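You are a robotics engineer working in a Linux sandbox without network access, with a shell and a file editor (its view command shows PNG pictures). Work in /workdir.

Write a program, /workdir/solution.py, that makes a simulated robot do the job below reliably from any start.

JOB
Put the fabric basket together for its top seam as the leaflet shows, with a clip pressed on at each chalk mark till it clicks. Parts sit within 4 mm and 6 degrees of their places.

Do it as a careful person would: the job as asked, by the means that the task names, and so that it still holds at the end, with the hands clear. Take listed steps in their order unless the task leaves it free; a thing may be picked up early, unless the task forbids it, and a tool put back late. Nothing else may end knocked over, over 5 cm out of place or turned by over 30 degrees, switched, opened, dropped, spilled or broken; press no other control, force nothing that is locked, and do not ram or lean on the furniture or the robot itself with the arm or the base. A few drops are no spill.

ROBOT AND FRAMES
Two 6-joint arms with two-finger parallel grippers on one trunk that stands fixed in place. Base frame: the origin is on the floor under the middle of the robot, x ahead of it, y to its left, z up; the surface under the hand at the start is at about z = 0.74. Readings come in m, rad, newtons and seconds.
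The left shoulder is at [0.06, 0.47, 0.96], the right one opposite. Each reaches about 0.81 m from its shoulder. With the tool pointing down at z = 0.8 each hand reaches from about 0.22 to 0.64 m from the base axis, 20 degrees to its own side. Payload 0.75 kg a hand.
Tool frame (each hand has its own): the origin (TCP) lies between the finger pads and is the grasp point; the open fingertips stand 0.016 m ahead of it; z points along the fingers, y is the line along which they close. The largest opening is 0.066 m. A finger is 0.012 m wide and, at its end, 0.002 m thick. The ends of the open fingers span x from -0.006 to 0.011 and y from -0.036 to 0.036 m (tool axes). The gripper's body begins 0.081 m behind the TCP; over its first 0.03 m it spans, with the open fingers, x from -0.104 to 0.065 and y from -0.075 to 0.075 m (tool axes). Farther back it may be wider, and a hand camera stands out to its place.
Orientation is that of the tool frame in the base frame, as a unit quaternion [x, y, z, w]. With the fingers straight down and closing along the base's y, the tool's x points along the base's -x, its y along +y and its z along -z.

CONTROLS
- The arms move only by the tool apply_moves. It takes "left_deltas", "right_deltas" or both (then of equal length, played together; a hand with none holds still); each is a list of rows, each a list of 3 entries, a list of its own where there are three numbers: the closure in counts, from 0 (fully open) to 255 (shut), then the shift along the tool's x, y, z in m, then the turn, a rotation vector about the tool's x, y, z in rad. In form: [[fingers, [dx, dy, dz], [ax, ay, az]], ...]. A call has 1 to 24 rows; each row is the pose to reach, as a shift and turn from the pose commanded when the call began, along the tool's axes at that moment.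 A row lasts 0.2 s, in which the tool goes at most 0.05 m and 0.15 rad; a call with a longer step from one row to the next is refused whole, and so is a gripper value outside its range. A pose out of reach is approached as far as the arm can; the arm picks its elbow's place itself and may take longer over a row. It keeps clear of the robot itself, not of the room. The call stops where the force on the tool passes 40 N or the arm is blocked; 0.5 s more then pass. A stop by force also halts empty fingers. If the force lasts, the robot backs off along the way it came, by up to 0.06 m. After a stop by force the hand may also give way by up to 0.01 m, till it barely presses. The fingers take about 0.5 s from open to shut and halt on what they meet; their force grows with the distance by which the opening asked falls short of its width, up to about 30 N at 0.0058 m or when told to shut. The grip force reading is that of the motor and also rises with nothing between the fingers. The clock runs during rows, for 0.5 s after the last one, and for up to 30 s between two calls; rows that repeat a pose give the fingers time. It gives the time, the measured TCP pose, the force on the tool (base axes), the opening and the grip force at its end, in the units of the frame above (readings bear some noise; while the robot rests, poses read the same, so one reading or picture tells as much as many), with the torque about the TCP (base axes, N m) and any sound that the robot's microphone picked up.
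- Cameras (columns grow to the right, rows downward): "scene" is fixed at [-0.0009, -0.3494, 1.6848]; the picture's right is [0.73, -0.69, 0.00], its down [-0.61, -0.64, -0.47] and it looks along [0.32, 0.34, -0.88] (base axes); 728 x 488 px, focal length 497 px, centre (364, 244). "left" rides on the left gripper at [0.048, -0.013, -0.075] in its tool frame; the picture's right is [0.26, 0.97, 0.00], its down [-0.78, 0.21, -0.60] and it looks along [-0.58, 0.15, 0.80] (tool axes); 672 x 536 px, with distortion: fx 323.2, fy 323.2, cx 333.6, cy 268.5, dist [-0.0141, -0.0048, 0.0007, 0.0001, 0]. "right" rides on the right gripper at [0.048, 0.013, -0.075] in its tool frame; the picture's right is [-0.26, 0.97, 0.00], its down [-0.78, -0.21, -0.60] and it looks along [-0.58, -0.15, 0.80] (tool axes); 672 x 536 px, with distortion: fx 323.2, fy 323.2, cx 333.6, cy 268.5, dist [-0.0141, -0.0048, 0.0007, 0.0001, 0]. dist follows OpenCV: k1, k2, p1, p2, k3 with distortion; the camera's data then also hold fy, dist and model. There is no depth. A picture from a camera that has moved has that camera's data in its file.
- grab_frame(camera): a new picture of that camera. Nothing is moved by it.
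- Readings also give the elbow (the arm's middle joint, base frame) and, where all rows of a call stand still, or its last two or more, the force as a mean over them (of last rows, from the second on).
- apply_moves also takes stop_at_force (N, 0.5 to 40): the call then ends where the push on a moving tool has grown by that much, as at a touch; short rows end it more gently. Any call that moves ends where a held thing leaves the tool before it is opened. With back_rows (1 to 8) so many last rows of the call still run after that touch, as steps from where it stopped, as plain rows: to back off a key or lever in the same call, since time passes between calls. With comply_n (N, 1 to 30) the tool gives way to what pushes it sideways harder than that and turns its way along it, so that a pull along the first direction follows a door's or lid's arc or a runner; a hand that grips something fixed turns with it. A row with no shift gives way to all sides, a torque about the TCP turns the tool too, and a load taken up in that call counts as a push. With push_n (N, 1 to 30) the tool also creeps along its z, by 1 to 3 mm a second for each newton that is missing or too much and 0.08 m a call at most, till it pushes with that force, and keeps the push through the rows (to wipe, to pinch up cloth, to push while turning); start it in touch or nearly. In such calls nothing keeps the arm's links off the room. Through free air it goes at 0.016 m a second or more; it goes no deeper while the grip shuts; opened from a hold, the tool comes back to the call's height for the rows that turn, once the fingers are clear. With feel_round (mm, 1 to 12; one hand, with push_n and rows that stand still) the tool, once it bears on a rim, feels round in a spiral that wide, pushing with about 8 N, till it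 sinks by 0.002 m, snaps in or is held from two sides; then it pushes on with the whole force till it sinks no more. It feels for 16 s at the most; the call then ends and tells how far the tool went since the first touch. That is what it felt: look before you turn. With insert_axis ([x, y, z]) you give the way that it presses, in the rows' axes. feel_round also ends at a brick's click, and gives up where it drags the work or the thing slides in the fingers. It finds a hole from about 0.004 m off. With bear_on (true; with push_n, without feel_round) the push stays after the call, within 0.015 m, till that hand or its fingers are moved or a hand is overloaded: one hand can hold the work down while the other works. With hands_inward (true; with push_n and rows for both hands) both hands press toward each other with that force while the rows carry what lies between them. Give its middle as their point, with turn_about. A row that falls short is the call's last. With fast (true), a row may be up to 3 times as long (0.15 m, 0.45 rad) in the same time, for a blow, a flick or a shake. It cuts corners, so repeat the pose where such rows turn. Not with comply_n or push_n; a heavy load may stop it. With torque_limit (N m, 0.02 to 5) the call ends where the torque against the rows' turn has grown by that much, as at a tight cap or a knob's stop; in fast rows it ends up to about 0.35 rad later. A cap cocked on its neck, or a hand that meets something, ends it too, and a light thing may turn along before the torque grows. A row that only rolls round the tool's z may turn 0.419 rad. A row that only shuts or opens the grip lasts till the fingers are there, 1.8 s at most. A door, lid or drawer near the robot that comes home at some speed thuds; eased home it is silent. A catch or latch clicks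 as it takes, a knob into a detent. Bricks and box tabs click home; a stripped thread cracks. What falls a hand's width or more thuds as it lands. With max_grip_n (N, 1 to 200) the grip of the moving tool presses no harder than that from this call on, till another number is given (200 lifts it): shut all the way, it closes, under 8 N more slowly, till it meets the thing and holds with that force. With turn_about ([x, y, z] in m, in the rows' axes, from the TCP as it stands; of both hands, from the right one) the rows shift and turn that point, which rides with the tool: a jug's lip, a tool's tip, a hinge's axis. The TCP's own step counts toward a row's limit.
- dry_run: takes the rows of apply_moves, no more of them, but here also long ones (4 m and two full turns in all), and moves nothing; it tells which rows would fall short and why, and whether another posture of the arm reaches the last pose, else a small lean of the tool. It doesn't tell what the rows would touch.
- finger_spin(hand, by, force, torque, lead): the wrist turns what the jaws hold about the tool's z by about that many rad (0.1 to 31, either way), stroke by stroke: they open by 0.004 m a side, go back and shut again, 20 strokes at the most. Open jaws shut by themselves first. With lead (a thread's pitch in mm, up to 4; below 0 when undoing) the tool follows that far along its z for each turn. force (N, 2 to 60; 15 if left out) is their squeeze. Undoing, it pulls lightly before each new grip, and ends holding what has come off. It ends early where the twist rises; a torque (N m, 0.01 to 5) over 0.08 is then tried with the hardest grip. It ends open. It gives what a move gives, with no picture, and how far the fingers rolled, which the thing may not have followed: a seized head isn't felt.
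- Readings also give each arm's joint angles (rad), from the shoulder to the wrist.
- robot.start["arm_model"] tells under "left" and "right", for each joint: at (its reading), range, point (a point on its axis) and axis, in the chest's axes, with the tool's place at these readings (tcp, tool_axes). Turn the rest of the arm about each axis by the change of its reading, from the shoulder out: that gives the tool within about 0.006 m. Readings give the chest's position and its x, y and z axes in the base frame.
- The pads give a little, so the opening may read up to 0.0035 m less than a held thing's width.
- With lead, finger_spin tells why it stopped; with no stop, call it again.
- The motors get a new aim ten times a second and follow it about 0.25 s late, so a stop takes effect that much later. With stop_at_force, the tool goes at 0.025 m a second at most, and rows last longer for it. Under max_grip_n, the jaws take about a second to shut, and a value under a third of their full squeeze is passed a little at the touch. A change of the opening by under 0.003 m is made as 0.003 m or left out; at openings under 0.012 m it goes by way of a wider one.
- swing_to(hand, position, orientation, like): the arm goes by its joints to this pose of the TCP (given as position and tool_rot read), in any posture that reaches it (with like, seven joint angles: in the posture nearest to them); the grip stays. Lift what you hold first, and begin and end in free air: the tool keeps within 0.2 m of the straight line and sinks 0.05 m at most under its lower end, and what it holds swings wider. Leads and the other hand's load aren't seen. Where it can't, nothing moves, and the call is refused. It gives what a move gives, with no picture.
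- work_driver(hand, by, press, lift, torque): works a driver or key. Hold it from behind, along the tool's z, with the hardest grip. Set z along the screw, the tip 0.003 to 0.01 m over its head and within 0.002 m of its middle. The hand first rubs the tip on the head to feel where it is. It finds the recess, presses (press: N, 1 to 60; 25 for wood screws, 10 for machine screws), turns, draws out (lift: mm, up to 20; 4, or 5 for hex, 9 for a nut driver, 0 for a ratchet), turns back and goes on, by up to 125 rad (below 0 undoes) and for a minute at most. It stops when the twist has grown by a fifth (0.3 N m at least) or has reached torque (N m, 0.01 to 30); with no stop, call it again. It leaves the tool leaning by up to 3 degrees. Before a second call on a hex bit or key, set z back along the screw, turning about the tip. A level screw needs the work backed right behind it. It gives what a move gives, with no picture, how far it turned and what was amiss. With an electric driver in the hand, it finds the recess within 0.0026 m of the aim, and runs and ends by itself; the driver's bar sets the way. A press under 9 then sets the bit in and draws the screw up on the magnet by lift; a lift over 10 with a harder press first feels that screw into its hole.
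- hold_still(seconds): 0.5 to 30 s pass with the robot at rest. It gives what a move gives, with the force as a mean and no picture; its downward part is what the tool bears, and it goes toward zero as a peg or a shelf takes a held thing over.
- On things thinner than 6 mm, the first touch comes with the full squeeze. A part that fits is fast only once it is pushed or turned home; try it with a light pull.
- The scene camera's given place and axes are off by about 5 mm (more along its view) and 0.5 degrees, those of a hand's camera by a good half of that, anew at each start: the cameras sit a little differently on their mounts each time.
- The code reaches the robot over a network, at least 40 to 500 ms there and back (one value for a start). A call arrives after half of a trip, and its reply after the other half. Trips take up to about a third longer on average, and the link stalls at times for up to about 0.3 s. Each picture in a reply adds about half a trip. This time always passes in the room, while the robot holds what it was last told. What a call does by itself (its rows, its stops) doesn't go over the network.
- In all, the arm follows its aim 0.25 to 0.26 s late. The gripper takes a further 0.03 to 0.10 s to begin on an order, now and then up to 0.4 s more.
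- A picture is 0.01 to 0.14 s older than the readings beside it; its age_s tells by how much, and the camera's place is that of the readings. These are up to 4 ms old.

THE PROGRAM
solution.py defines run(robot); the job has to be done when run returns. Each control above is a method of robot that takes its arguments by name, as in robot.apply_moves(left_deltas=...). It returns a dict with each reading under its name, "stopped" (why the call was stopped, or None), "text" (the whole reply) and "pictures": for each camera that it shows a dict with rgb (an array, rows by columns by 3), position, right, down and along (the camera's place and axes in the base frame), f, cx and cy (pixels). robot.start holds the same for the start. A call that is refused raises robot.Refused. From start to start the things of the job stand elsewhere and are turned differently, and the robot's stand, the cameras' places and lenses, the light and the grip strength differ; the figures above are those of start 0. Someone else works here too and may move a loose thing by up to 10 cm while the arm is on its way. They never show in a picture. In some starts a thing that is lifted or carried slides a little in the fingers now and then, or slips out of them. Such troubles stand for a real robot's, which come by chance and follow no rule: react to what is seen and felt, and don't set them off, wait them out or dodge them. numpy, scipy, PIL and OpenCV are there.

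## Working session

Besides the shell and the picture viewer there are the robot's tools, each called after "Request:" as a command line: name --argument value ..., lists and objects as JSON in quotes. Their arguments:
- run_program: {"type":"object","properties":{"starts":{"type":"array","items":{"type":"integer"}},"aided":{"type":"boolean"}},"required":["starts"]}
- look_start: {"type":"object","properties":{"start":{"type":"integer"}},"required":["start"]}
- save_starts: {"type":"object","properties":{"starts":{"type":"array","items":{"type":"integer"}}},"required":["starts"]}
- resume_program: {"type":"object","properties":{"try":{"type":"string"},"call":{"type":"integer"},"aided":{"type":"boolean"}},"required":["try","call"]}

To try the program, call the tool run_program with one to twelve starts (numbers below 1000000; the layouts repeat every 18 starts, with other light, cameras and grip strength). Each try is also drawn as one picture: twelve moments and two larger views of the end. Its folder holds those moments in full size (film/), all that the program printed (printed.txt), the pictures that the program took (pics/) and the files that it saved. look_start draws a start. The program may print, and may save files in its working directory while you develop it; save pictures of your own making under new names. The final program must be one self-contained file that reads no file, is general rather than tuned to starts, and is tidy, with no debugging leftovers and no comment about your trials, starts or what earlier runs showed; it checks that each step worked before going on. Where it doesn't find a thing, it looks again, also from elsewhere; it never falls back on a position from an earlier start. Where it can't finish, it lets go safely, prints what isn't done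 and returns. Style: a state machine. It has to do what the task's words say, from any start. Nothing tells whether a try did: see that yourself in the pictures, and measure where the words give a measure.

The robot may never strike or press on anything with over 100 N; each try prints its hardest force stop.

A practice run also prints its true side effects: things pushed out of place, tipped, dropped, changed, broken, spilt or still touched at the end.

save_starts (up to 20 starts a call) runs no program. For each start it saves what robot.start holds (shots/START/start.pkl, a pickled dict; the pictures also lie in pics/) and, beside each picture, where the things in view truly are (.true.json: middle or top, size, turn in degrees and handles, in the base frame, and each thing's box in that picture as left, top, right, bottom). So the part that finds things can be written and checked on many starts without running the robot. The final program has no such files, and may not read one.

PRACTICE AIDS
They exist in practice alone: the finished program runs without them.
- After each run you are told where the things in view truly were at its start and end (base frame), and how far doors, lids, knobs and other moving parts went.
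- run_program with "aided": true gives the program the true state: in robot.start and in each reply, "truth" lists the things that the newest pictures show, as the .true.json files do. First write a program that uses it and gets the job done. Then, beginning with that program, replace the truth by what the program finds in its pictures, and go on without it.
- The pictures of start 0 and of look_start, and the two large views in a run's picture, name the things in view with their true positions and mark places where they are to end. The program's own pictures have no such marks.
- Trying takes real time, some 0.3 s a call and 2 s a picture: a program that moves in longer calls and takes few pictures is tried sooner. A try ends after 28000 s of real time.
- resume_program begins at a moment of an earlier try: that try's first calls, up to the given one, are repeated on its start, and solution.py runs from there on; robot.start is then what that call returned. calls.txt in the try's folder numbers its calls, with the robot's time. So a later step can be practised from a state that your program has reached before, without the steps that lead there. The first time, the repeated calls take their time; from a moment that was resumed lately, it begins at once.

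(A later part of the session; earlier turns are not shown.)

View /workdir/v/m0.png

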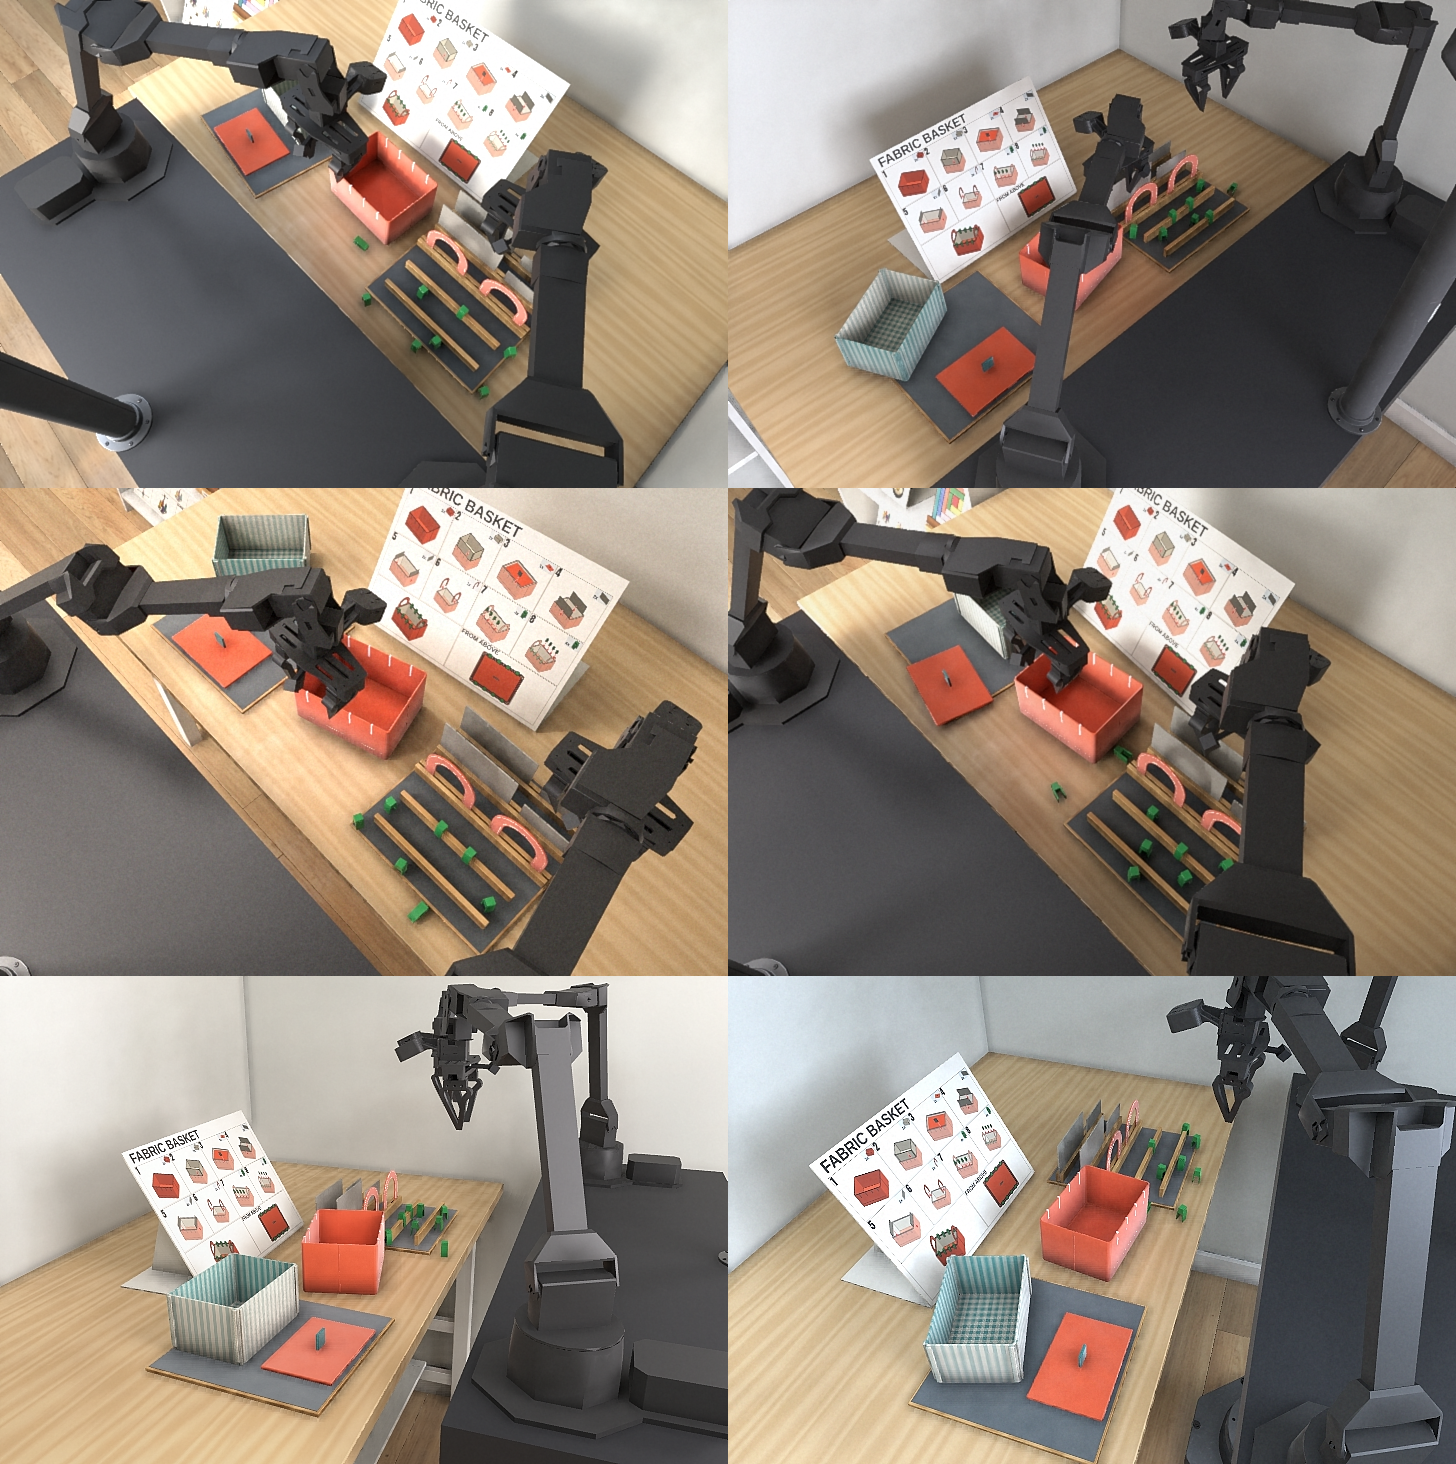

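View /workdir/v/m1.png

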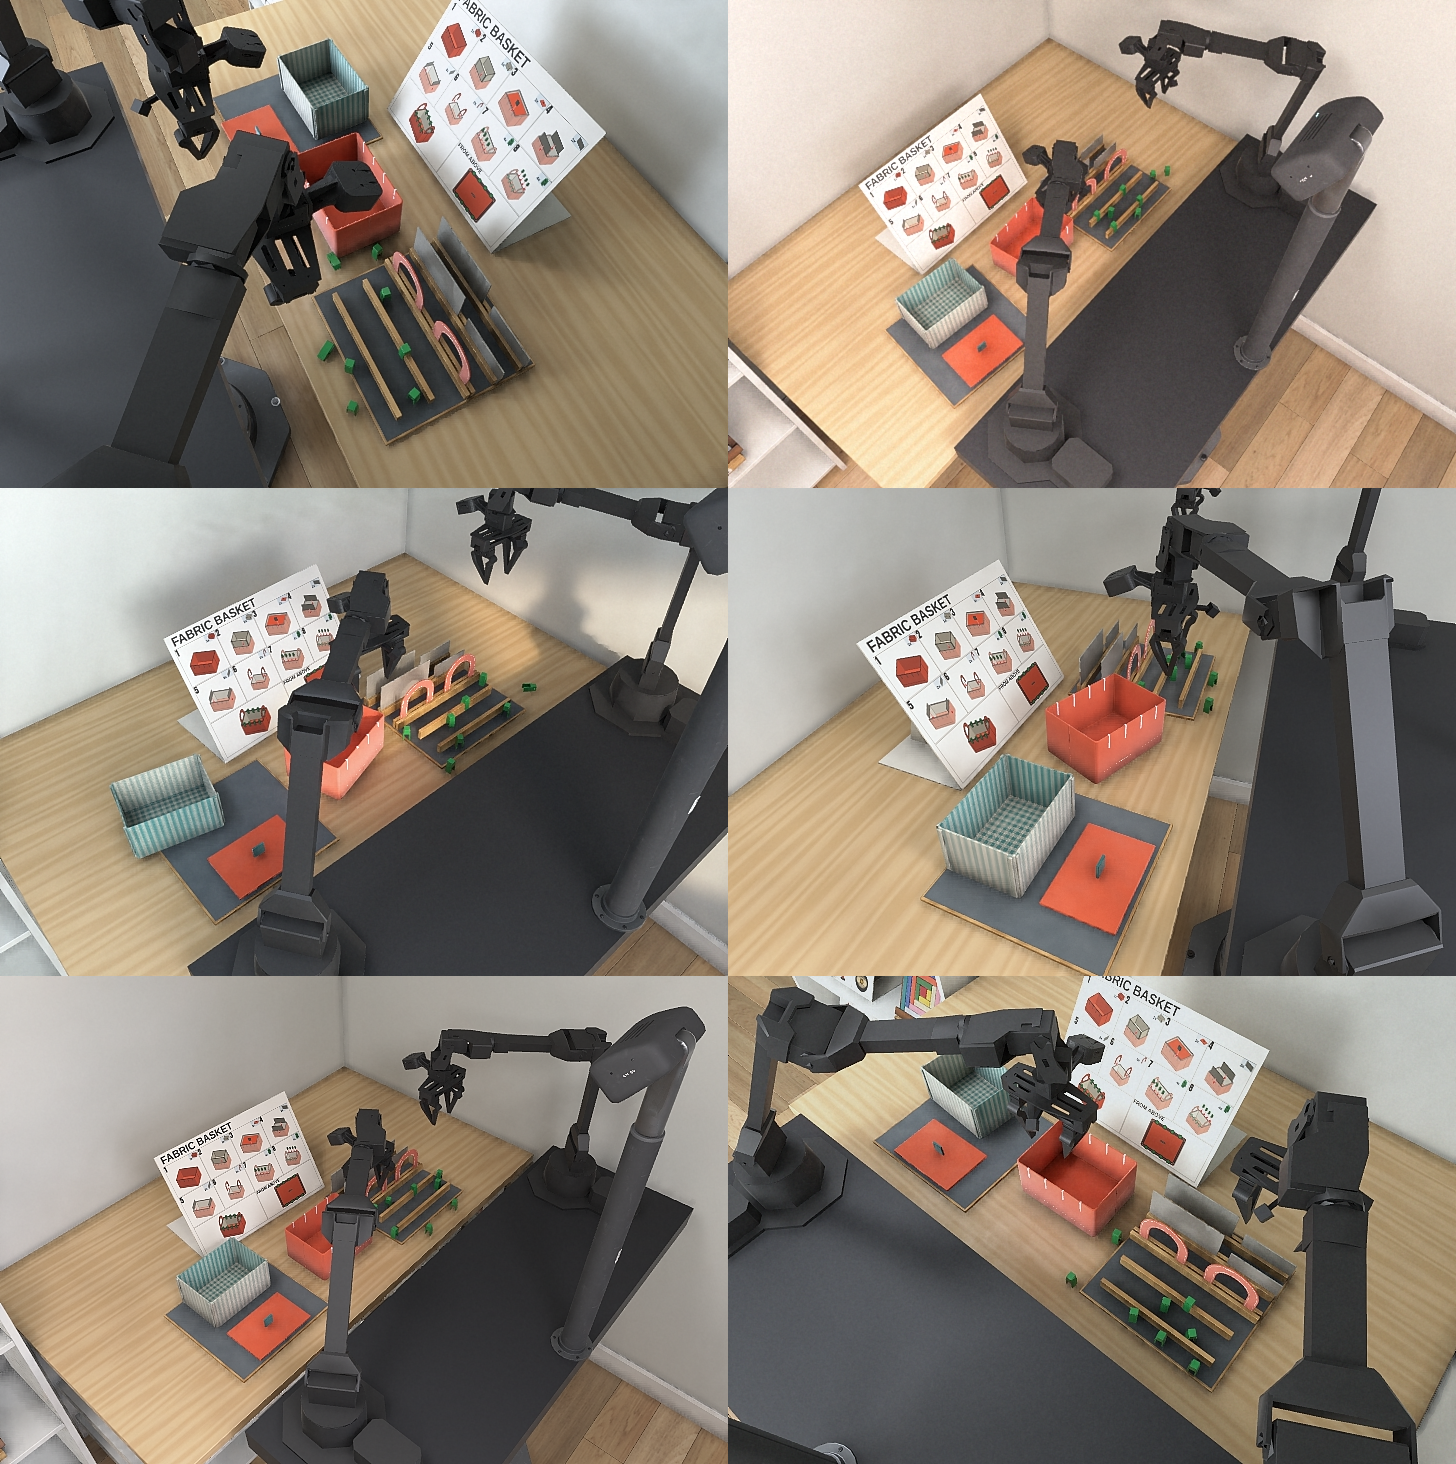

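View /workdir/v/m2.png

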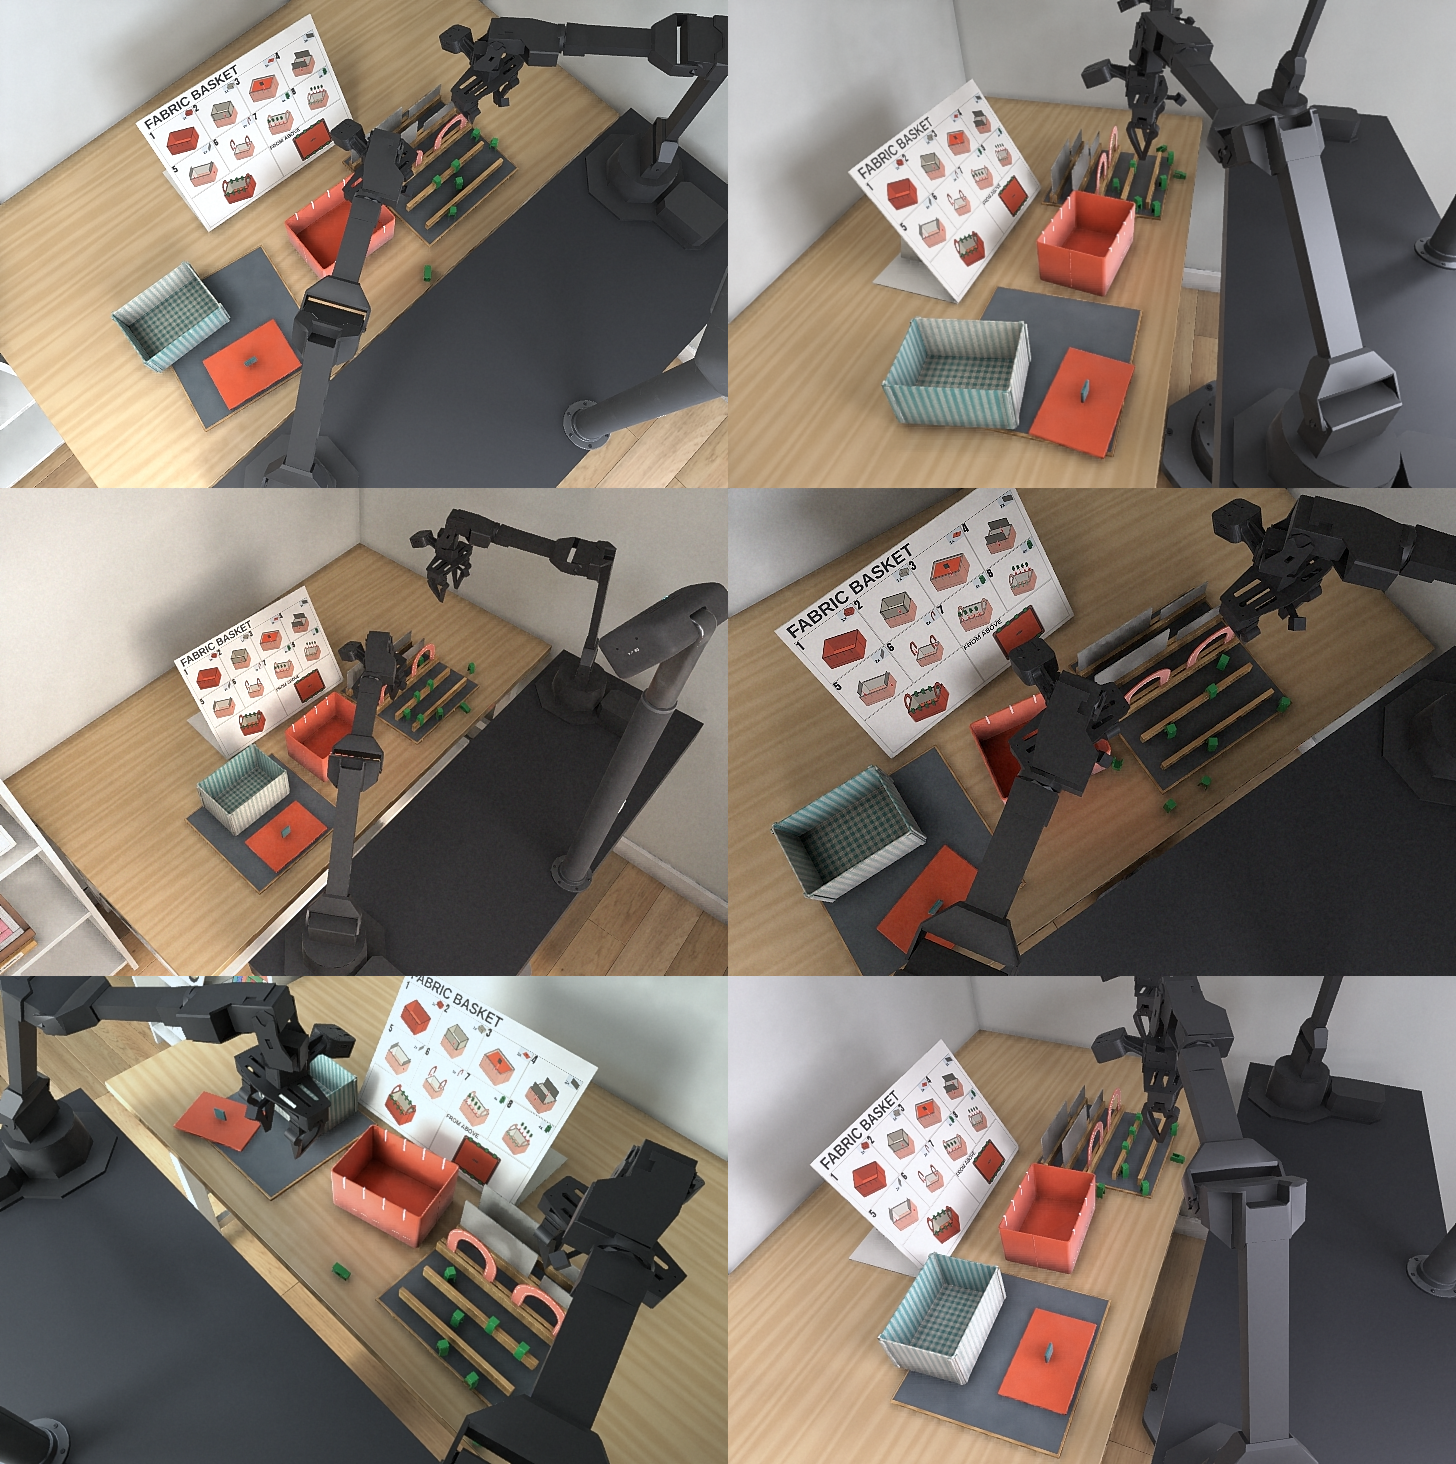

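Request:
look_start --start 5

```text
time_s: 0.0
left_position: [0.2847, 0.0472, 1.0647]
left_tool_rot: [0.002, 1.0, 0.008, -0.004]
left_wrist_force: [-0.1, 0.0, -0.1]
left_ft_torque: [-0.05, -0.04, 0.01]
left_finger_gap: 0.066
left_gripper_force: 0.0
left_joint angles: [1.082, 0.471, 0.0, 0.885, 0.0, 1.803, 1.077]
left_elbow: [0.1489, 0.3029, 1.1999]
right_position: [0.2901, -0.2028, 1.1052]
right_tool_rot: [-0.002, 1.0, -0.005, -0.003]
right_wrist_force: [-0.1, -0.3, 1.1]
right_ft_torque: [0.01, 0.02, 0.0]
right_finger_gap: 0.066
right_gripper_force: 0.1
right_joint angles: [0.86, -0.003, 0.0, 1.424, 0.0, 1.733, 0.857]
right_elbow: [0.0979, -0.426, 1.2602]
chest position: [0.0001, -0.0, 0.96]
chest axes: [[1.0, 0.0, 0.0], [0.0, 1.0, 0.0], [0.0, 0.0, 1.0]]
pictures: runs/002_start5/pics/000_scene.png, runs/002_start5/pics/000_right.png, runs/002_start5/pics/000_left.png
```

View /workdir/runs/002_start5/pics/000_scene.png

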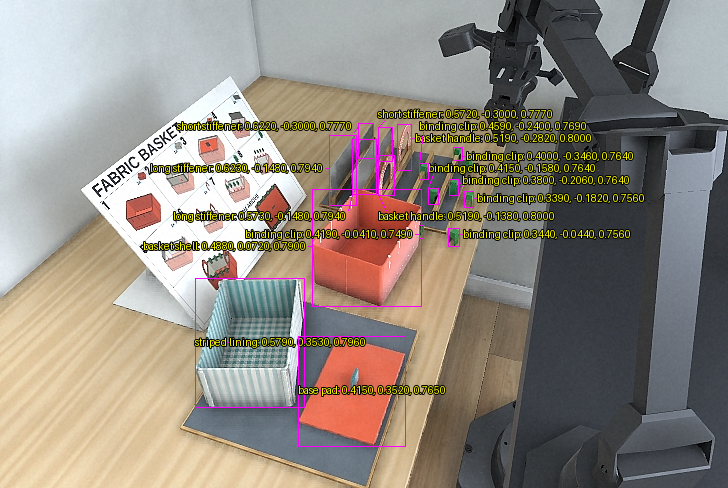

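```bash
cd /workdir; python3 -c "
import json,pickle,numpy as np
for i in range(18):
    T={}
    for c in ['scene','left','right']:
        d=json.load(open(f'shots/{i}/pics/000_{c}.true.json'))
        for t in d['things']:
            T[(t['name'],tuple(t['centre']))]=t
    s=pickle.load(open(f'shots/{i}/start.pkl','rb'))
    p=s['pictures']['scene']
    print('---',i,'cam',p['position'],p['f'],p['rgb'].shape,'L',s['left_position'],'R',s['right_position'], s['pictures']['left']['f'],s['pictures']['left']['rgb'].shape)
    o=''
    for k,t in sorted(T.items()):
        if t['name'] in('base pad','basket shell','striped lining'): o+=f\" {t['name']} {t['centre']} {t['yaw']} t{t['tilt']};\"
    print(o)
    print('   handles',[t['centre'][:2] for k,t in sorted(T.items()) if t['name']=='basket handle'])
    print('   clips',[(t['centre'][0],t['centre'][1],t['centre'][2],t['yaw'],t['tilt']) for k,t in sorted(T.items()) if t['name']=='binding clip'])
"
```

```text
--- 0 cam [-9.0000e-04 -3.4940e-01  1.6848e+00] 497.0 (488, 728, 3) L [0.2846, 0.047, 1.0414] R [0.3681, -0.2715, 1.0442] 323.2 (536, 672, 3)
 base pad [0.322, 0.39, 0.765] -99.0 t0; basket shell [0.435, 0.065, 0.79] -92.0 t0; striped lining [0.47, 0.367, 0.796] -99.0 t0;
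   handles [[0.419, -0.282], [0.419, -0.138]]
   clips [(0.245, -0.09, 0.756, -21.0, 0), (0.25, -0.223, 0.756, 94.0, 0), (0.279, -0.244, 0.764, -5.0, 0), (0.325, 0.012, 0.749, -173.0, 99), (0.335, -0.157, 0.764, 87.0, 0), (0.359, -0.24, 0.769, -90.0, 0), (0.367, -0.354, 0.764, 47.0, 0)]
--- 1 cam [-0.3119  0.7131  1.862 ] 670.4 (488, 728, 3) L [0.3513, 0.0228, 0.9769] R [0.3427, -0.2388, 1.0744] 323.2 (536, 672, 3)
 base pad [0.334, 0.374, 0.765] -89.0 t0; basket shell [0.415, 0.081, 0.79] -77.0 t0; striped lining [0.517, 0.458, 0.796] 120.0 t0;
   handles [[0.419, -0.282], [0.419, -0.138]]
   clips [(0.299, -0.24, 0.769, -90.0, 0), (0.317, -0.21, 0.764, -76.0, 0), (0.338, -0.126, 0.764, -26.0, 0), (0.359, -0.24, 0.769, -90.0, 0), (0.359, -0.18, 0.769, -90.0, 0), (0.386, -0.314, 0.764, 15.0, 0), (0.391, -0.085, 0.764, 34.0, 0)]
--- 2 cam [ 0.0691 -0.4087  1.721 ] 627.0 (488, 728, 3) L [0.3518, -0.0108, 0.9746] R [0.4403, -0.3934, 1.0404] 323.2 (536, 672, 3)
 base pad [0.379, 0.324, 0.765] -88.0 t0; basket shell [0.48, 0.038, 0.79] -73.0 t0; striped lining [0.566, 0.418, 0.796] 138.0 t0;
   handles [[0.469, -0.332], [0.469, -0.188]]
   clips [(0.292, -0.294, 0.749, -92.0, 99), (0.319, -0.228, 0.764, -168.0, 0), (0.322, -0.127, 0.764, 158.0, 0), (0.375, -0.361, 0.764, 151.0, 0), (0.38, -0.143, 0.764, -95.0, 0), (0.409, -0.29, 0.769, -90.0, 0), (0.409, -0.23, 0.769, -90.0, 0)]
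--- 3 cam [ 0.024  -0.3896  1.6274] 563.2 (488, 728, 3) L [0.3478, 0.0535, 0.9775] R [0.3966, -0.2498, 1.0169] 323.2 (536, 672, 3)
 base pad [0.301, 0.312, 0.765] -103.0 t0; basket shell [0.44, 0.083, 0.79] -84.0 t0; striped lining [0.49, 0.365, 0.796] -94.0 t0;
   handles [[0.419, -0.282], [0.419, -0.138]]
   clips [(0.279, -0.213, 0.764, -127.0, 0), (0.296, -0.015, 0.747, 164.0, 90), (0.325, -0.196, 0.764, 14.0, 0), (0.359, -0.24, 0.769, -90.0, 0), (0.376, -0.163, 0.764, 92.0, 0), (0.393, -0.305, 0.764, -20.0, 0), (0.433, -0.039, 0.747, -86.0, 90)]
--- 4 cam [0.0487 1.2039 1.291 ] 670.4 (488, 728, 3) L [0.2844, 0.0518, 1.0603] R [0.3631, -0.2059, 1.049] 323.2 (536, 672, 3)
 base pad [0.422, 0.372, 0.765] -93.0 t0; basket shell [0.496, 0.075, 0.79] -76.0 t0; striped lining [0.571, 0.364, 0.796] -93.0 t0;
   handles [[0.519, -0.282], [0.519, -0.138]]
   clips [(0.333, -0.074, 0.756, -166.0, 0), (0.376, -0.198, 0.764, -93.0, 0), (0.419, -0.15, 0.764, 92.0, 0), (0.439, -0.27, 0.764, -6.0, 0), (0.459, -0.24, 0.769, -90.0, 0), (0.459, -0.18, 0.769, -90.0, 0), (0.46, -0.078, 0.764, -126.0, 0)]
--- 5 cam [0.2431 0.7974 1.4652] 537.0 (488, 728, 3) L [0.2847, 0.0472, 1.0647] R [0.2901, -0.2028, 1.1052] 323.2 (536, 672, 3)
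 base pad [0.415, 0.352, 0.765] -89.0 t0; basket shell [0.488, 0.072, 0.79] -96.0 t0; striped lining [0.579, 0.353, 0.796] -70.0 t0;
   handles [[0.519, -0.282], [0.519, -0.138]]
   clips [(0.339, -0.182, 0.756, 92.0, 0), (0.344, -0.044, 0.756, -108.0, 0), (0.38, -0.206, 0.764, -1.0, 0), (0.4, -0.346, 0.764, 162.0, 0), (0.415, -0.158, 0.764, 161.0, 0), (0.419, -0.041, 0.749, -8.0, 99), (0.459, -0.24, 0.769, -90.0, 0)]
--- 6 cam [ 0.2538 -0.4803  1.6453] 540.1 (488, 728, 3) L [0.2777, 0.0782, 1.0695] R [0.3061, -0.1771, 1.0879] 323.2 (536, 672, 3)
 base pad [0.415, 0.32, 0.765] -88.0 t0; basket shell [0.507, 0.08, 0.79] -90.0 t0; striped lining [0.583, 0.353, 0.796] -88.0 t0;
   handles [[0.519, -0.282], [0.519, -0.138]]
   clips [(0.343, -0.172, 0.749, -60.0, 99), (0.366, -0.219, 0.764, 135.0, 0), (0.43, -0.019, 0.748, 3.0, 96), (0.436, -0.31, 0.764, 20.0, 0), (0.459, -0.24, 0.769, -90.0, 0), (0.48, -0.132, 0.764, -98.0, 0), (0.51, -0.043, 0.756, -77.0, 0)]
--- 7 cam [-0.3277  0.7794  2.2703] 670.4 (488, 728, 3) L [0.35, 0.0369, 0.9771] R [0.341, -0.332, 1.0824] 323.2 (536, 672, 3)
 base pad [0.326, 0.375, 0.765] -97.0 t0; basket shell [0.428, 0.07, 0.79] -85.0 t0; striped lining [0.475, 0.358, 0.796] -97.0 t0;
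   handles [[0.419, -0.282], [0.419, -0.138]]
   clips [(0.277, -0.205, 0.764, 118.0, 0), (0.299, -0.24, 0.769, -90.0, 0), (0.299, -0.12, 0.769, -90.0, 0), (0.327, -0.346, 0.764, -47.0, 0), (0.338, -0.159, 0.764, -159.0, 0), (0.359, -0.24, 0.769, -90.0, 0), (0.359, -0.12, 0.769, -90.0, 0)]
--- 8 cam [-0.3678  0.7062  1.8323] 670.4 (488, 728, 3) L [0.3438, 0.0788, 1.0334] R [0.3813, -0.3084, 1.0878] 323.2 (536, 672, 3)
 base pad [0.331, 0.37, 0.765] -90.0 t0; basket shell [0.435, 0.094, 0.79] -72.0 t0; striped lining [0.519, 0.454, 0.796] 77.0 t0;
   handles [[0.419, -0.282], [0.419, -0.138]]
   clips [(0.248, -0.077, 0.756, -175.0, 0), (0.282, -0.3, 0.764, -69.0, 0), (0.282, -0.139, 0.764, -35.0, 0), (0.343, -0.174, 0.764, 75.0, 0), (0.359, -0.24, 0.769, -90.0, 0), (0.379, -0.068, 0.764, 139.0, 0), (0.393, -0.342, 0.764, 18.0, 0)]
--- 9 cam [0.221  0.7804 1.3852] 511.3 (488, 728, 3) L [0.3482, 0.0499, 0.9769] R [0.4178, -0.3555, 1.0634] 323.2 (536, 672, 3)
 base pad [0.369, 0.329, 0.765] -95.0 t0; basket shell [0.463, 0.027, 0.79] -116.0 t0; striped lining [0.518, 0.317, 0.796] -95.0 t0;
   handles [[0.469, -0.332], [0.469, -0.188]]
   clips [(0.291, -0.162, 0.756, -22.0, 0), (0.299, -0.273, 0.756, 156.0, 0), (0.368, -0.319, 0.764, -168.0, 0), (0.39, -0.253, 0.764, -162.0, 0), (0.394, -0.359, 0.764, -43.0, 0), (0.409, -0.29, 0.769, -90.0, 0), (0.443, -0.162, 0.764, 172.0, 0)]
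--- 10 cam [-0.4393  0.9502  2.0424] 670.4 (488, 728, 3) L [0.3511, 0.0156, 0.9768] R [0.3415, -0.2405, 1.0657] 323.2 (536, 672, 3)
 base pad [0.382, 0.356, 0.765] -90.0 t0; basket shell [0.45, 0.069, 0.79] -91.0 t0; striped lining [0.532, 0.357, 0.796] -90.0 t0;
   handles [[0.469, -0.282], [0.469, -0.138]]
   clips [(0.285, -0.149, 0.756, 101.0, 0), (0.291, -0.276, 0.756, -72.0, 0), (0.344, -0.072, 0.764, 3.0, 0), (0.395, -0.345, 0.764, 13.0, 0), (0.409, -0.24, 0.769, -90.0, 0), (0.433, -0.154, 0.764, 112.0, 0), (0.443, -0.105, 0.764, -166.0, 0)]
--- 11 cam [-0.0465 -0.3567  1.6777] 549.3 (488, 728, 3) L [0.348, 0.0536, 1.0061] R [0.3735, -0.3054, 1.0865] 323.2 (536, 672, 3)
 base pad [0.319, 0.368, 0.765] -90.0 t0; basket shell [0.435, 0.081, 0.79] -88.0 t0; striped lining [0.471, 0.411, 0.796] -95.0 t0;
   handles [[0.419, -0.282], [0.419, -0.138]]
   clips [(0.268, -0.043, 0.756, 0.0, 0), (0.278, -0.237, 0.764, 10.0, 0), (0.283, -0.175, 0.764, 117.0, 0), (0.314, -0.275, 0.764, -136.0, 0), (0.334, -0.207, 0.764, 109.0, 0), (0.359, -0.24, 0.769, -90.0, 0), (0.393, -0.052, 0.756, -82.0, 0)]
--- 12 cam [-0.04    0.4011  2.1087] 670.4 (488, 728, 3) L [0.3509, 0.0158, 0.9768] R [0.3379, -0.2455, 1.0216] 323.2 (536, 672, 3)
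 base pad [0.325, 0.384, 0.765] -100.0 t0; basket shell [0.411, 0.062, 0.79] -94.0 t0; striped lining [0.495, 0.444, 0.796] 87.0 t0;
   handles [[0.419, -0.282], [0.419, -0.138]]
   clips [(0.222, -0.019, 0.749, -137.0, 99), (0.283, -0.154, 0.764, -50.0, 0), (0.325, -0.216, 0.764, 61.0, 0), (0.359, -0.24, 0.769, -90.0, 0), (0.359, -0.18, 0.769, -90.0, 0), (0.386, -0.335, 0.764, -76.0, 0), (0.443, -0.075, 0.764, -93.0, 0)]
--- 13 cam [0.2603 0.8237 1.4313] 494.7 (488, 728, 3) L [0.3516, 0.0219, 1.0023] R [0.3599, -0.3627, 1.0266] 323.2 (536, 672, 3)
 base pad [0.373, 0.385, 0.765] -96.0 t0; basket shell [0.445, 0.053, 0.79] -98.0 t0; striped lining [0.557, 0.411, 0.796] 9.0 t0;
   handles [[0.469, -0.332], [0.469, -0.188]]
   clips [(0.288, -0.312, 0.749, -86.0, 99), (0.325, -0.242, 0.764, 32.0, 0), (0.328, -0.127, 0.764, -141.0, 0), (0.349, -0.443, 0.747, -76.0, 90), (0.372, -0.136, 0.764, 142.0, 0), (0.409, -0.29, 0.769, -90.0, 0), (0.436, -0.202, 0.764, -77.0, 0)]
--- 14 cam [-0.3278  0.8084  2.1755] 670.4 (488, 728, 3) L [0.3517, -0.0038, 0.9766] R [0.4246, -0.3483, 1.0682] 323.2 (536, 672, 3)
 base pad [0.371, 0.319, 0.765] -92.0 t0; basket shell [0.482, 0.047, 0.79] -90.0 t0; striped lining [0.521, 0.313, 0.796] -92.0 t0;
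   handles [[0.469, -0.332], [0.469, -0.188]]
   clips [(0.292, -0.304, 0.749, 81.0, 99), (0.325, -0.227, 0.764, 145.0, 0), (0.349, -0.17, 0.769, -90.0, 0), (0.392, -0.165, 0.764, 85.0, 0), (0.409, -0.29, 0.769, -90.0, 0), (0.409, -0.23, 0.769, -90.0, 0), (0.492, -0.349, 0.764, 76.0, 0)]
--- 15 cam [0.1257 0.1663 1.8304] 653.0 (488, 728, 3) L [0.3473, 0.0573, 0.9981] R [0.3382, -0.2455, 1.0531] 323.2 (536, 672, 3)
 base pad [0.317, 0.343, 0.765] 108.0 t0; basket shell [0.437, 0.062, 0.79] -99.0 t0; striped lining [0.485, 0.391, 0.796] -91.0 t0;
   handles [[0.419, -0.282], [0.419, -0.138]]
   clips [(0.236, -0.134, 0.756, 114.0, 0), (0.238, -0.062, 0.756, 3.0, 0), (0.283, -0.183, 0.764, -125.0, 0), (0.342, -0.139, 0.764, 77.0, 0), (0.347, -0.031, 0.756, 130.0, 180), (0.359, -0.24, 0.769, -90.0, 0), (0.392, -0.294, 0.764, -153.0, 0)]
--- 16 cam [-0.011  -0.4414  1.6496] 584.5 (488, 728, 3) L [0.2859, 0.0389, 1.0445] R [0.3782, -0.3732, 1.0699] 323.2 (536, 672, 3)
 base pad [0.366, 0.41, 0.765] -67.0 t0; basket shell [0.485, 0.013, 0.79] -77.0 t0; striped lining [0.531, 0.32, 0.796] -90.0 t0;
   handles [[0.469, -0.332], [0.469, -0.188]]
   clips [(0.304, -0.037, 0.749, -170.0, 99), (0.316, -0.326, 0.764, 172.0, 0), (0.324, -0.259, 0.764, 151.0, 0), (0.379, -0.242, 0.764, 93.0, 0), (0.409, -0.35, 0.769, -90.0, 0), (0.409, -0.29, 0.769, -90.0, 0), (0.431, -0.179, 0.764, 59.0, 0)]
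--- 17 cam [0.1886 0.6536 1.5324] 493.2 (488, 728, 3) L [0.2877, 0.0141, 1.051] R [0.3997, -0.3396, 1.0109] 323.2 (536, 672, 3)
 base pad [0.381, 0.315, 0.765] -88.0 t0; basket shell [0.485, 0.047, 0.79] -86.0 t0; striped lining [0.562, 0.321, 0.796] -86.0 t0;
   handles [[0.469, -0.332], [0.469, -0.188]]
   clips [(0.286, -0.263, 0.747, 120.0, 90), (0.332, -0.121, 0.764, -142.0, 0), (0.39, -0.161, 0.764, 41.0, 0), (0.409, -0.35, 0.769, -90.0, 0), (0.409, -0.29, 0.769, -90.0, 0), (0.409, -0.23, 0.769, -90.0, 0), (0.423, -0.09, 0.756, -5.0, 0)]
```

```bash
cd /workdir; mkdir -p dev; cat > dev/base0.py <<'EOF'
import numpy as np, cv2, pickle, time
from scipy.spatial.transform import Rotation as Rot
np.set_printoptions(precision=4, suppress=True, linewidth=200)
DOWN = np.diag([-1.0, 1.0, -1.0])
def rz(a): return Rot.from_euler('z', a).as_matrix()
def ry(a): return Rot.from_euler('y', a).as_matrix()
def rx(a): return Rot.from_euler('x', a).as_matrix()
D = np.radians
class Arm:
    def __init__(s, robot, side):
        s.robot, s.side = robot, side
        s.read(robot.start); s.cp, s.cR = s.p.copy(), s.R.copy(); s.grip = 0
    def read(s, r):
        s.r = r
        s.p = np.array(r[s.side + '_position']); s.R = Rot.from_quat(r[s.side + '_tool_rot']).as_matrix()
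        s.f = np.array(r[s.side + '_wrist_force']); s.gap = r[s.side + '_finger_gap']
    def go(s, p=None, R=None, grip=None, step=0.045, hold=0, **kw):
        p = s.cp if p is None else np.array(p, float); R = s.cR if R is None else R
        if grip is not None: s.grip = grip
        while True:
            d = s.cR.T @ (p - s.cp); a = Rot.from_matrix(s.cR.T @ R).as_rotvec()
            n = max(1, int(np.ceil(max(np.linalg.norm(d) / step, np.linalg.norm(a) / 0.14))))
            m = min(n, 24 - hold)
            rows = [[s.grip, (d * (i + 1) / n).tolist(), (a * (i + 1) / n).tolist()] for i in range(m)]
            if m == n: rows += [rows[-1]] * hold
            r = s.robot.apply_moves(**{s.side + '_deltas': rows}, **kw)
            s.cp = s.cp + s.cR @ d * m / n; s.cR = s.cR @ Rot.from_rotvec(a * m / n).as_matrix()
            s.read(r)
            if r['stopped']: print('STOPPED', r['stopped']); return r
            if m == n: return r
    def show(s, tag=''):
        print(tag, s.side, 't', s.r['time_s'], 'cmd', s.cp, 'meas-cmd mm', (s.p - s.cp) * 1000, 'rot', np.degrees(Rot.from_matrix(s.R @ s.cR.T).as_rotvec()), 'f', s.f, 'gap', s.gap, 'q', s.r[s.side + '_joint angles'])
EOF
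cat dev/base0.py > solution.py; cat >> solution.py <<'EOF'
def run(robot):
    L, R = Arm(robot, 'left'), Arm(robot, 'right')
    print([m for m in dir(robot) if not m.startswith('_')])
    r = L.go([0.42, 0.15, 1.0], ry(D(-25)) @ DOWN); L.show()
    print(r['text']); print(r['pictures'].keys())
    r = robot.grab_frame(camera='left'); print(r['text'], r.keys())
    for p, a in (([0.5, 0.2, 0.97], -15), ([0.5, 0.08, 0.97], -15), ([0.5, 0.0, 0.97], -15), ([0.48, 0.12, 0.92], -15)):
        L.go(p, ry(D(a)) @ DOWN); L.show(); robot.grab_frame(camera='left')
    L.go([0.35, 0.3, 1.0], DOWN); L.show(); robot.grab_frame(camera='left')
    for p in ([0.3, -0.2, 0.95], [0.3, -0.2, 0.86], [0.33,-0.157,0.82], [0.33,-0.157,0.92], [0.32, 0.0, 0.92],[0.3, 0.0, 0.8], [0.3, 0.0, 0.95]):
        R.go(p, DOWN); R.show(); robot.grab_frame(camera='right')
    robot.grab_frame(camera='scene')
EOF
```

```text
(no output)
```

Request:
run_program --starts '[0]' --aided true

```text
start 0: the program ran to its end; ended at 18 s after 27 calls; force stops 0; side effects: none; picture: runs/003_start0/film.png
truly, at the start (base frame, m): basket shell middle [0.435, 0.065, 0.79], turned -92.0 degrees; striped lining middle [0.47, 0.367, 0.796], turned -99.0 degrees; base pad middle [0.322, 0.39, 0.765], turned -99.0 degrees; long stiffener middle [0.523, -0.148, 0.794], turned -90.0 degrees; short stiffener middle [0.522, -0.3, 0.777], turned -90.0 degrees; basket handle middle [0.419, -0.138, 0.8], turned -90.0 degrees; long stiffener middle [0.473, -0.148, 0.794], turned -90.0 degrees; short stiffener middle [0.472, -0.3, 0.777], turned -90.0 degrees; basket handle middle [0.419, -0.282, 0.8], turned -90.0 degrees; binding clip middle [0.325, 0.012, 0.749], turned -173.0 degrees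; binding clip middle [0.335, -0.157, 0.764], turned 87.0 degrees; binding clip middle [0.359, -0.24, 0.769], turned -90.0 degrees; binding clip middle [0.367, -0.354, 0.764], turned 47.0 degrees; binding clip middle [0.245, -0.09, 0.756], turned -21.0 degrees; binding clip middle [0.25, -0.223, 0.756], turned 94.0 degrees; binding clip middle [0.279, -0.244, 0.764], turned -5.0 degrees
truly, at the end (base frame, m): basket shell middle [0.435, 0.065, 0.79], turned -92.0 degrees; striped lining middle [0.47, 0.367, 0.796], turned -99.0 degrees; base pad middle [0.322, 0.39, 0.765], turned -99.0 degrees; long stiffener middle [0.523, -0.148, 0.794], turned -90.0 degrees; short stiffener middle [0.522, -0.3, 0.777], turned -90.0 degrees; basket handle middle [0.419, -0.138, 0.8], turned -90.0 degrees; long stiffener middle [0.473, -0.148, 0.794], turned -90.0 degrees; short stiffener middle [0.472, -0.3, 0.777], turned -90.0 degrees; basket handle middle [0.419, -0.282, 0.8], turned -90.0 degrees; binding clip middle [0.325, 0.012, 0.749], turned -173.0 degrees; binding clip middle [0.335, -0.157, 0.764], turned 87.0 degrees; binding clip middle [0.359, -0.24, 0.769], turned -90.0 degrees; binding clip middle [0.367, -0.354, 0.764], turned 47.0 degrees; binding clip middle [0.245, -0.09, 0.756], turned -21.0 degrees; binding clip middle [0.25, -0.223, 0.756], turned 94.0 degrees; binding clip middle [0.279, -0.244, 0.764], turned -5.0 degrees
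1, -0.07, 0.0]
right_finger_gap: 0.066
right_gripper_force: 0.2
right_joint angles: [0.572, 0.035, 0.0, 1.581, 0.0, 1.541, 0.569]
right_elbow: [0.119, -0.4319, 1.2579]
left joints allow a turn about the tool's z of: [4.014, -2.094]
chest position: [-0.0001, -0.0002, 0.9601]
chest axes: [[1.0, 0.0, 0.0], [0.0, 1.0, 0.0], [0.0, 0.0, 1.0]]
dict_keys([])
taken dict_keys(['stopped', 'text', 'taken', 'truth', 'pictures'])
 left t 2.7 cmd [0.5  0.2  0.97] meas-cmd mm [-1.8  3.1  0. ] rot [-0.5141  0.1816  0.3945] f [-7.7  5.4 -2.1] gap 0.066 q [0.602, 0.407, 0.0, 1.328, -0.152, 1.194, 0.649]
 left t 4.0 cmd [0.5  0.08 0.97] meas-cmd mm [-3.  -0.3  0.7] rot [-0.4245  0.5225 -0.2871] f [-9.3  9.1 -2.7] gap 0.066 q [0.787, 0.757, 0.0, 0.723, -0.173, 1.477, 0.784]
 left t 5.0 cmd [0.5  0.   0.97] meas-cmd mm [-3.3 51.7 -1.6] rot [ 0.015   0.8637 -0.1137] f [-5.7  5.6  0. ] gap 0.066 q [0.824, 0.984, 0.0, 0.298, -0.182, 1.688, 0.784]
 left t 6.6 cmd [0.48 0.12 0.92] meas-cmd mm [ -2.2  52.6 -10.8] rot [0.4095 1.2189 0.4006] f [ 8.4 -7.2 -1.5] gap 0.066 q [0.681, 0.482, 0.0, 1.412, -0.18, 1.073, 0.757]
 left t 8.5 cmd [0.35 0.3  1.  ] meas-cmd mm [ 1.5 49.9 -3.6] rot [-0.6875  0.1146 -0.    ] f [ 5.9 -2.8  0.8] gap 0.066 q [0.382, -0.122, 0.0, 1.923, 0.014, 1.337, 0.379]
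 right t 10.1 cmd [ 0.3  -0.2   0.95] meas-cmd mm [2.6 1.4 5.3] rot [ 0.2292 -0.573   0.    ] f [-0.1  0.4  2.4] gap 0.066 q [0.843, 0.066, 0.0, 1.847, -0.003, 1.22, 0.845]
 right t 11.2 cmd [ 0.3  -0.2   0.86] meas-cmd mm [3.1 2.3 5.7] rot [ 0.2292 -0.573  -0.    ] f [ 1.  -0.1  1.8] gap 0.066 q [0.843, 0.208, 0.0, 1.99, -0.003, 0.934, 0.845]
 right t 12.3 cmd [ 0.33  -0.157  0.82 ] meas-cmd mm [-0.2 -4.4  1.6] rot [-0.3438  0.1146 -0.2292] f [-3.9 -3.9  1.6] gap 0.066 q [0.853, 0.422, 0.0, 1.826, -0.003, 0.901, 0.859]
 right t 13.6 cmd [ 0.33  -0.157  0.92 ] meas-cmd mm [-1.1 -2.5 -9.7] rot [-1.2604  0.6875 -0.2292] f [ 0.5  0.  -4.3] gap 0.066 q [0.859, 0.283, 0.0, 1.703, -0.003, 1.178, 0.862]
 right t 15.1 cmd [0.32 0.   0.92] meas-cmd mm [-0.9 -2.8 -1.5] rot [-0.3438 -0.1146  0.1146] f [-5.1 -9.2 -2. ] gap 0.066 q [1.066, 0.693, 0.0, 0.993, -0.003, 1.461, 1.065]
 right t 16.5 cmd [0.3 0.  0.8] meas-cmd mm [3.8 1.  5.8] rot [ 0.2292 -0.4584 -0.1146] f [0.1 1.6 2.8] gap 0.066 q [1.094, 0.792, 0.0, 1.199, -0.005, 1.143, 1.1]
 right t 18.1 cmd [ 0.3  -0.    0.95] meas-cmd mm [  1.4  -2.6 -18. ] rot [-1.9478  0.5729 -0.3437] f [ 1.4  0.4 -3.8] gap 0.066 q [1.096, 0.675, 0.0, 0.981, -0.005, 1.522, 1.1]
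```

```bash
cd /workdir; ls runs/003_start0 runs/003_start0/pics runs/003_start0/film; head -30 runs/003_start0/printed.txt; cat runs/003_start0/calls.txt | head -30
python3 -c "
import cv2,glob,numpy as np
fs=sorted(glob.glob('runs/003_start0/pics/*_left.png'))
print(fs)
ims=[cv2.rotate(cv2.imread(f),cv2.ROTATE_180) for f in fs[1:5]]
ims=[cv2.resize(i,None,fx=1.3,fy=1.3,interpolation=cv2.INTER_CUBIC) for i in ims]
cv2.imwrite('v/a.png',np.vstack([np.hstack(ims[:2]),np.hstack(ims[2:4])]))
"
```

```text
runs/003_start0:
calls.txt
film
film.png
pics
printed.txt
solution.py

runs/003_start0/film:
00_0s.png
01_0s.png
02_5s.png
03_5s.png
04_10s.png
05_10s.png
06_15s.png
07_15s.png
08_18s.png
09_18s.png
10_18s.png
11_18s.png

runs/003_start0/pics:
000_left.json
000_left.png
000_right.json
000_right.png
000_scene.json
000_scene.png
002_left.json
002_left.png
004_left.json
004_left.png
006_left.json
006_left.png
009_left.json
009_left.png
011_left.json
011_left.png
013_left.json
013_left.png
016_right.json
016_right.png
018_right.json
018_right.png
020_right.json
020_right.png
022_right.json
022_right.png
025_right.json
025_right.png
027_right.json
027_right.png
029_right.json
029_right.png
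030_scene.json
030_scene.png
['Refused', 'start']
 left t 1.4 cmd [0.42 0.15 1.  ] meas-cmd mm [-0.8 -1.5 -7. ] rot [0.2614 1.2109 0.4103] f [ 6.6 -7.4  0.5] gap 0.066 q [0.859, 0.253, 0.0, 1.52, -0.351, 1.121, 0.977]
time_s: 1.4
left_position: [0.4192, 0.1485, 0.993]
left_tool_rot: [-0.003, 0.978, 0.003, 0.206]
left_wrist_force: [6.6, -7.4, 0.5]
left_ft_torque: [-0.01, 0.1, 0.06]
left_finger_gap: 0.066
left_gripper_force: 0.0
left_joint angles: [0.859, 0.253, 0.0, 1.52, -0.351, 1.121, 0.977]
left_elbow: [0.147, 0.3699, 1.2359]
right_position: [0.3681, -0.2715, 1.0442]
right_tool_rot: [-0.002, 1.0, -0.004, -0.006]
right_wrist_force: [-0.8, -0.2, -1.3]
right_ft_torque: [-0.01, -0.07, 0.0]
right_finger_gap: 0.066
right_gripper_force: 0.2
right_joint angles: [0.572, 0.035, 0.0, 1.581, 0.0, 1.541, 0.569]
right_elbow: [0.119, -0.4319, 1.2579]
left joints allow a turn about the tool's z of: [4.014, -2.094]
chest position: [-0.0001, -0.0002, 0.9601]
chest axes: [[1.0, 0.0, 0.0], [0.0, 1.0, 0.0], [0.0, 0.0, 1.0]]
dict_keys([])
taken dict_keys(['stopped', 'text', 'taken', 'truth', 'pictures'])
 left t 2.7 cmd [0.5  0.2  0.97] meas-cmd mm [-1.8  3.1  0. ] rot [-0.5141  0.1816  0.3945] f [-7.7  5.4 -2.1] gap 0.066 q [0.602, 0.407, 0.0, 1.328, -0.152, 1.194, 0.649]
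 left t 4.0 cmd [0.5  0.08 0.97] meas-cmd mm [-3.  -0.3  0.7] rot [-0.4245  0.5225 -0.2871] f [-9.3  9.1 -2.7] gap 0.066 q [0.787, 0.757, 0.0, 0.723, -0.173, 1.477, 0.784]
 left t 5.0 cmd [0.5  0.   0.97] meas-cmd mm [-3.3 51.7 -1.6] rot [ 0.015   0.8637 -0.1137] f [-5.7  5.6  0. ] gap 0.066 q [0.824, 0.984, 0.0, 0.298, -0.182, 1.688, 0.784]
 left t 6.6 cmd [0.48 0.12 0.92] meas-cmd mm [ -2.2  52.6 -10.8] rot [0.4095 1.2189 0.4006] f [ 8.4 -7.2 -1.5] gap 0.066 q [0.681, 0.482, 0.0, 1.412, -0.18, 1.073, 0.757]
 left t 8.5 cmd [0.35 0.3  1.  ] meas-cmd mm [ 1.5 49.9 -3.6] rot [-0.6875  0.1146 -0.    ] f [ 5.9 -2.8  0.8] gap 0.066 q [0.382, -0.122, 0.0, 1.923, 0.014, 1.337, 0.379]
 right t 10.1 cmd [ 0.3  -0.2   0.95] meas-cmd mm [2.6 1.4 5.3] rot [ 0.2292 -0.573   0.    ] f [-0.1  0.4  2.4] gap 0.066 q [0.843, 0.066, 0.0, 1.847, -0.003, 1.22, 0.845]
1 1.4 s apply_moves
2 1.5 s grab_frame
3 2.7 s apply_moves
4 2.8 s grab_frame
5 4.0 s apply_moves
6 4.1 s grab_frame
7 5.0 s apply_moves
8 5.1 s grab_frame
9 6.6 s apply_moves
10 6.7 s grab_frame
11 8.5 s apply_moves
12 8.6 s grab_frame
13 10.1 s apply_moves
14 10.1 s grab_frame
15 11.2 s apply_moves
16 11.3 s grab_frame
17 12.3 s apply_moves
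18 12.4 s grab_frame
19 13.6 s apply_moves
20 13.7 s grab_frame
21 15.1 s apply_moves
22 15.2 s grab_frame
23 16.5 s apply_moves
24 16.6 s grab_frame
25 18.1 s apply_moves
26 18.1 s grab_frame
27 18.3 s grab_frame
['runs/003_start0/pics/000_left.png', 'runs/003_start0/pics/002_left.png', 'runs/003_start0/pics/004_left.png', 'runs/003_start0/pics/006_left.png', 'runs/003_start0/pics/009_left.png', 'runs/003_start0/pics/011_left.png', 'runs/003_start0/pics/013_left.png']
```

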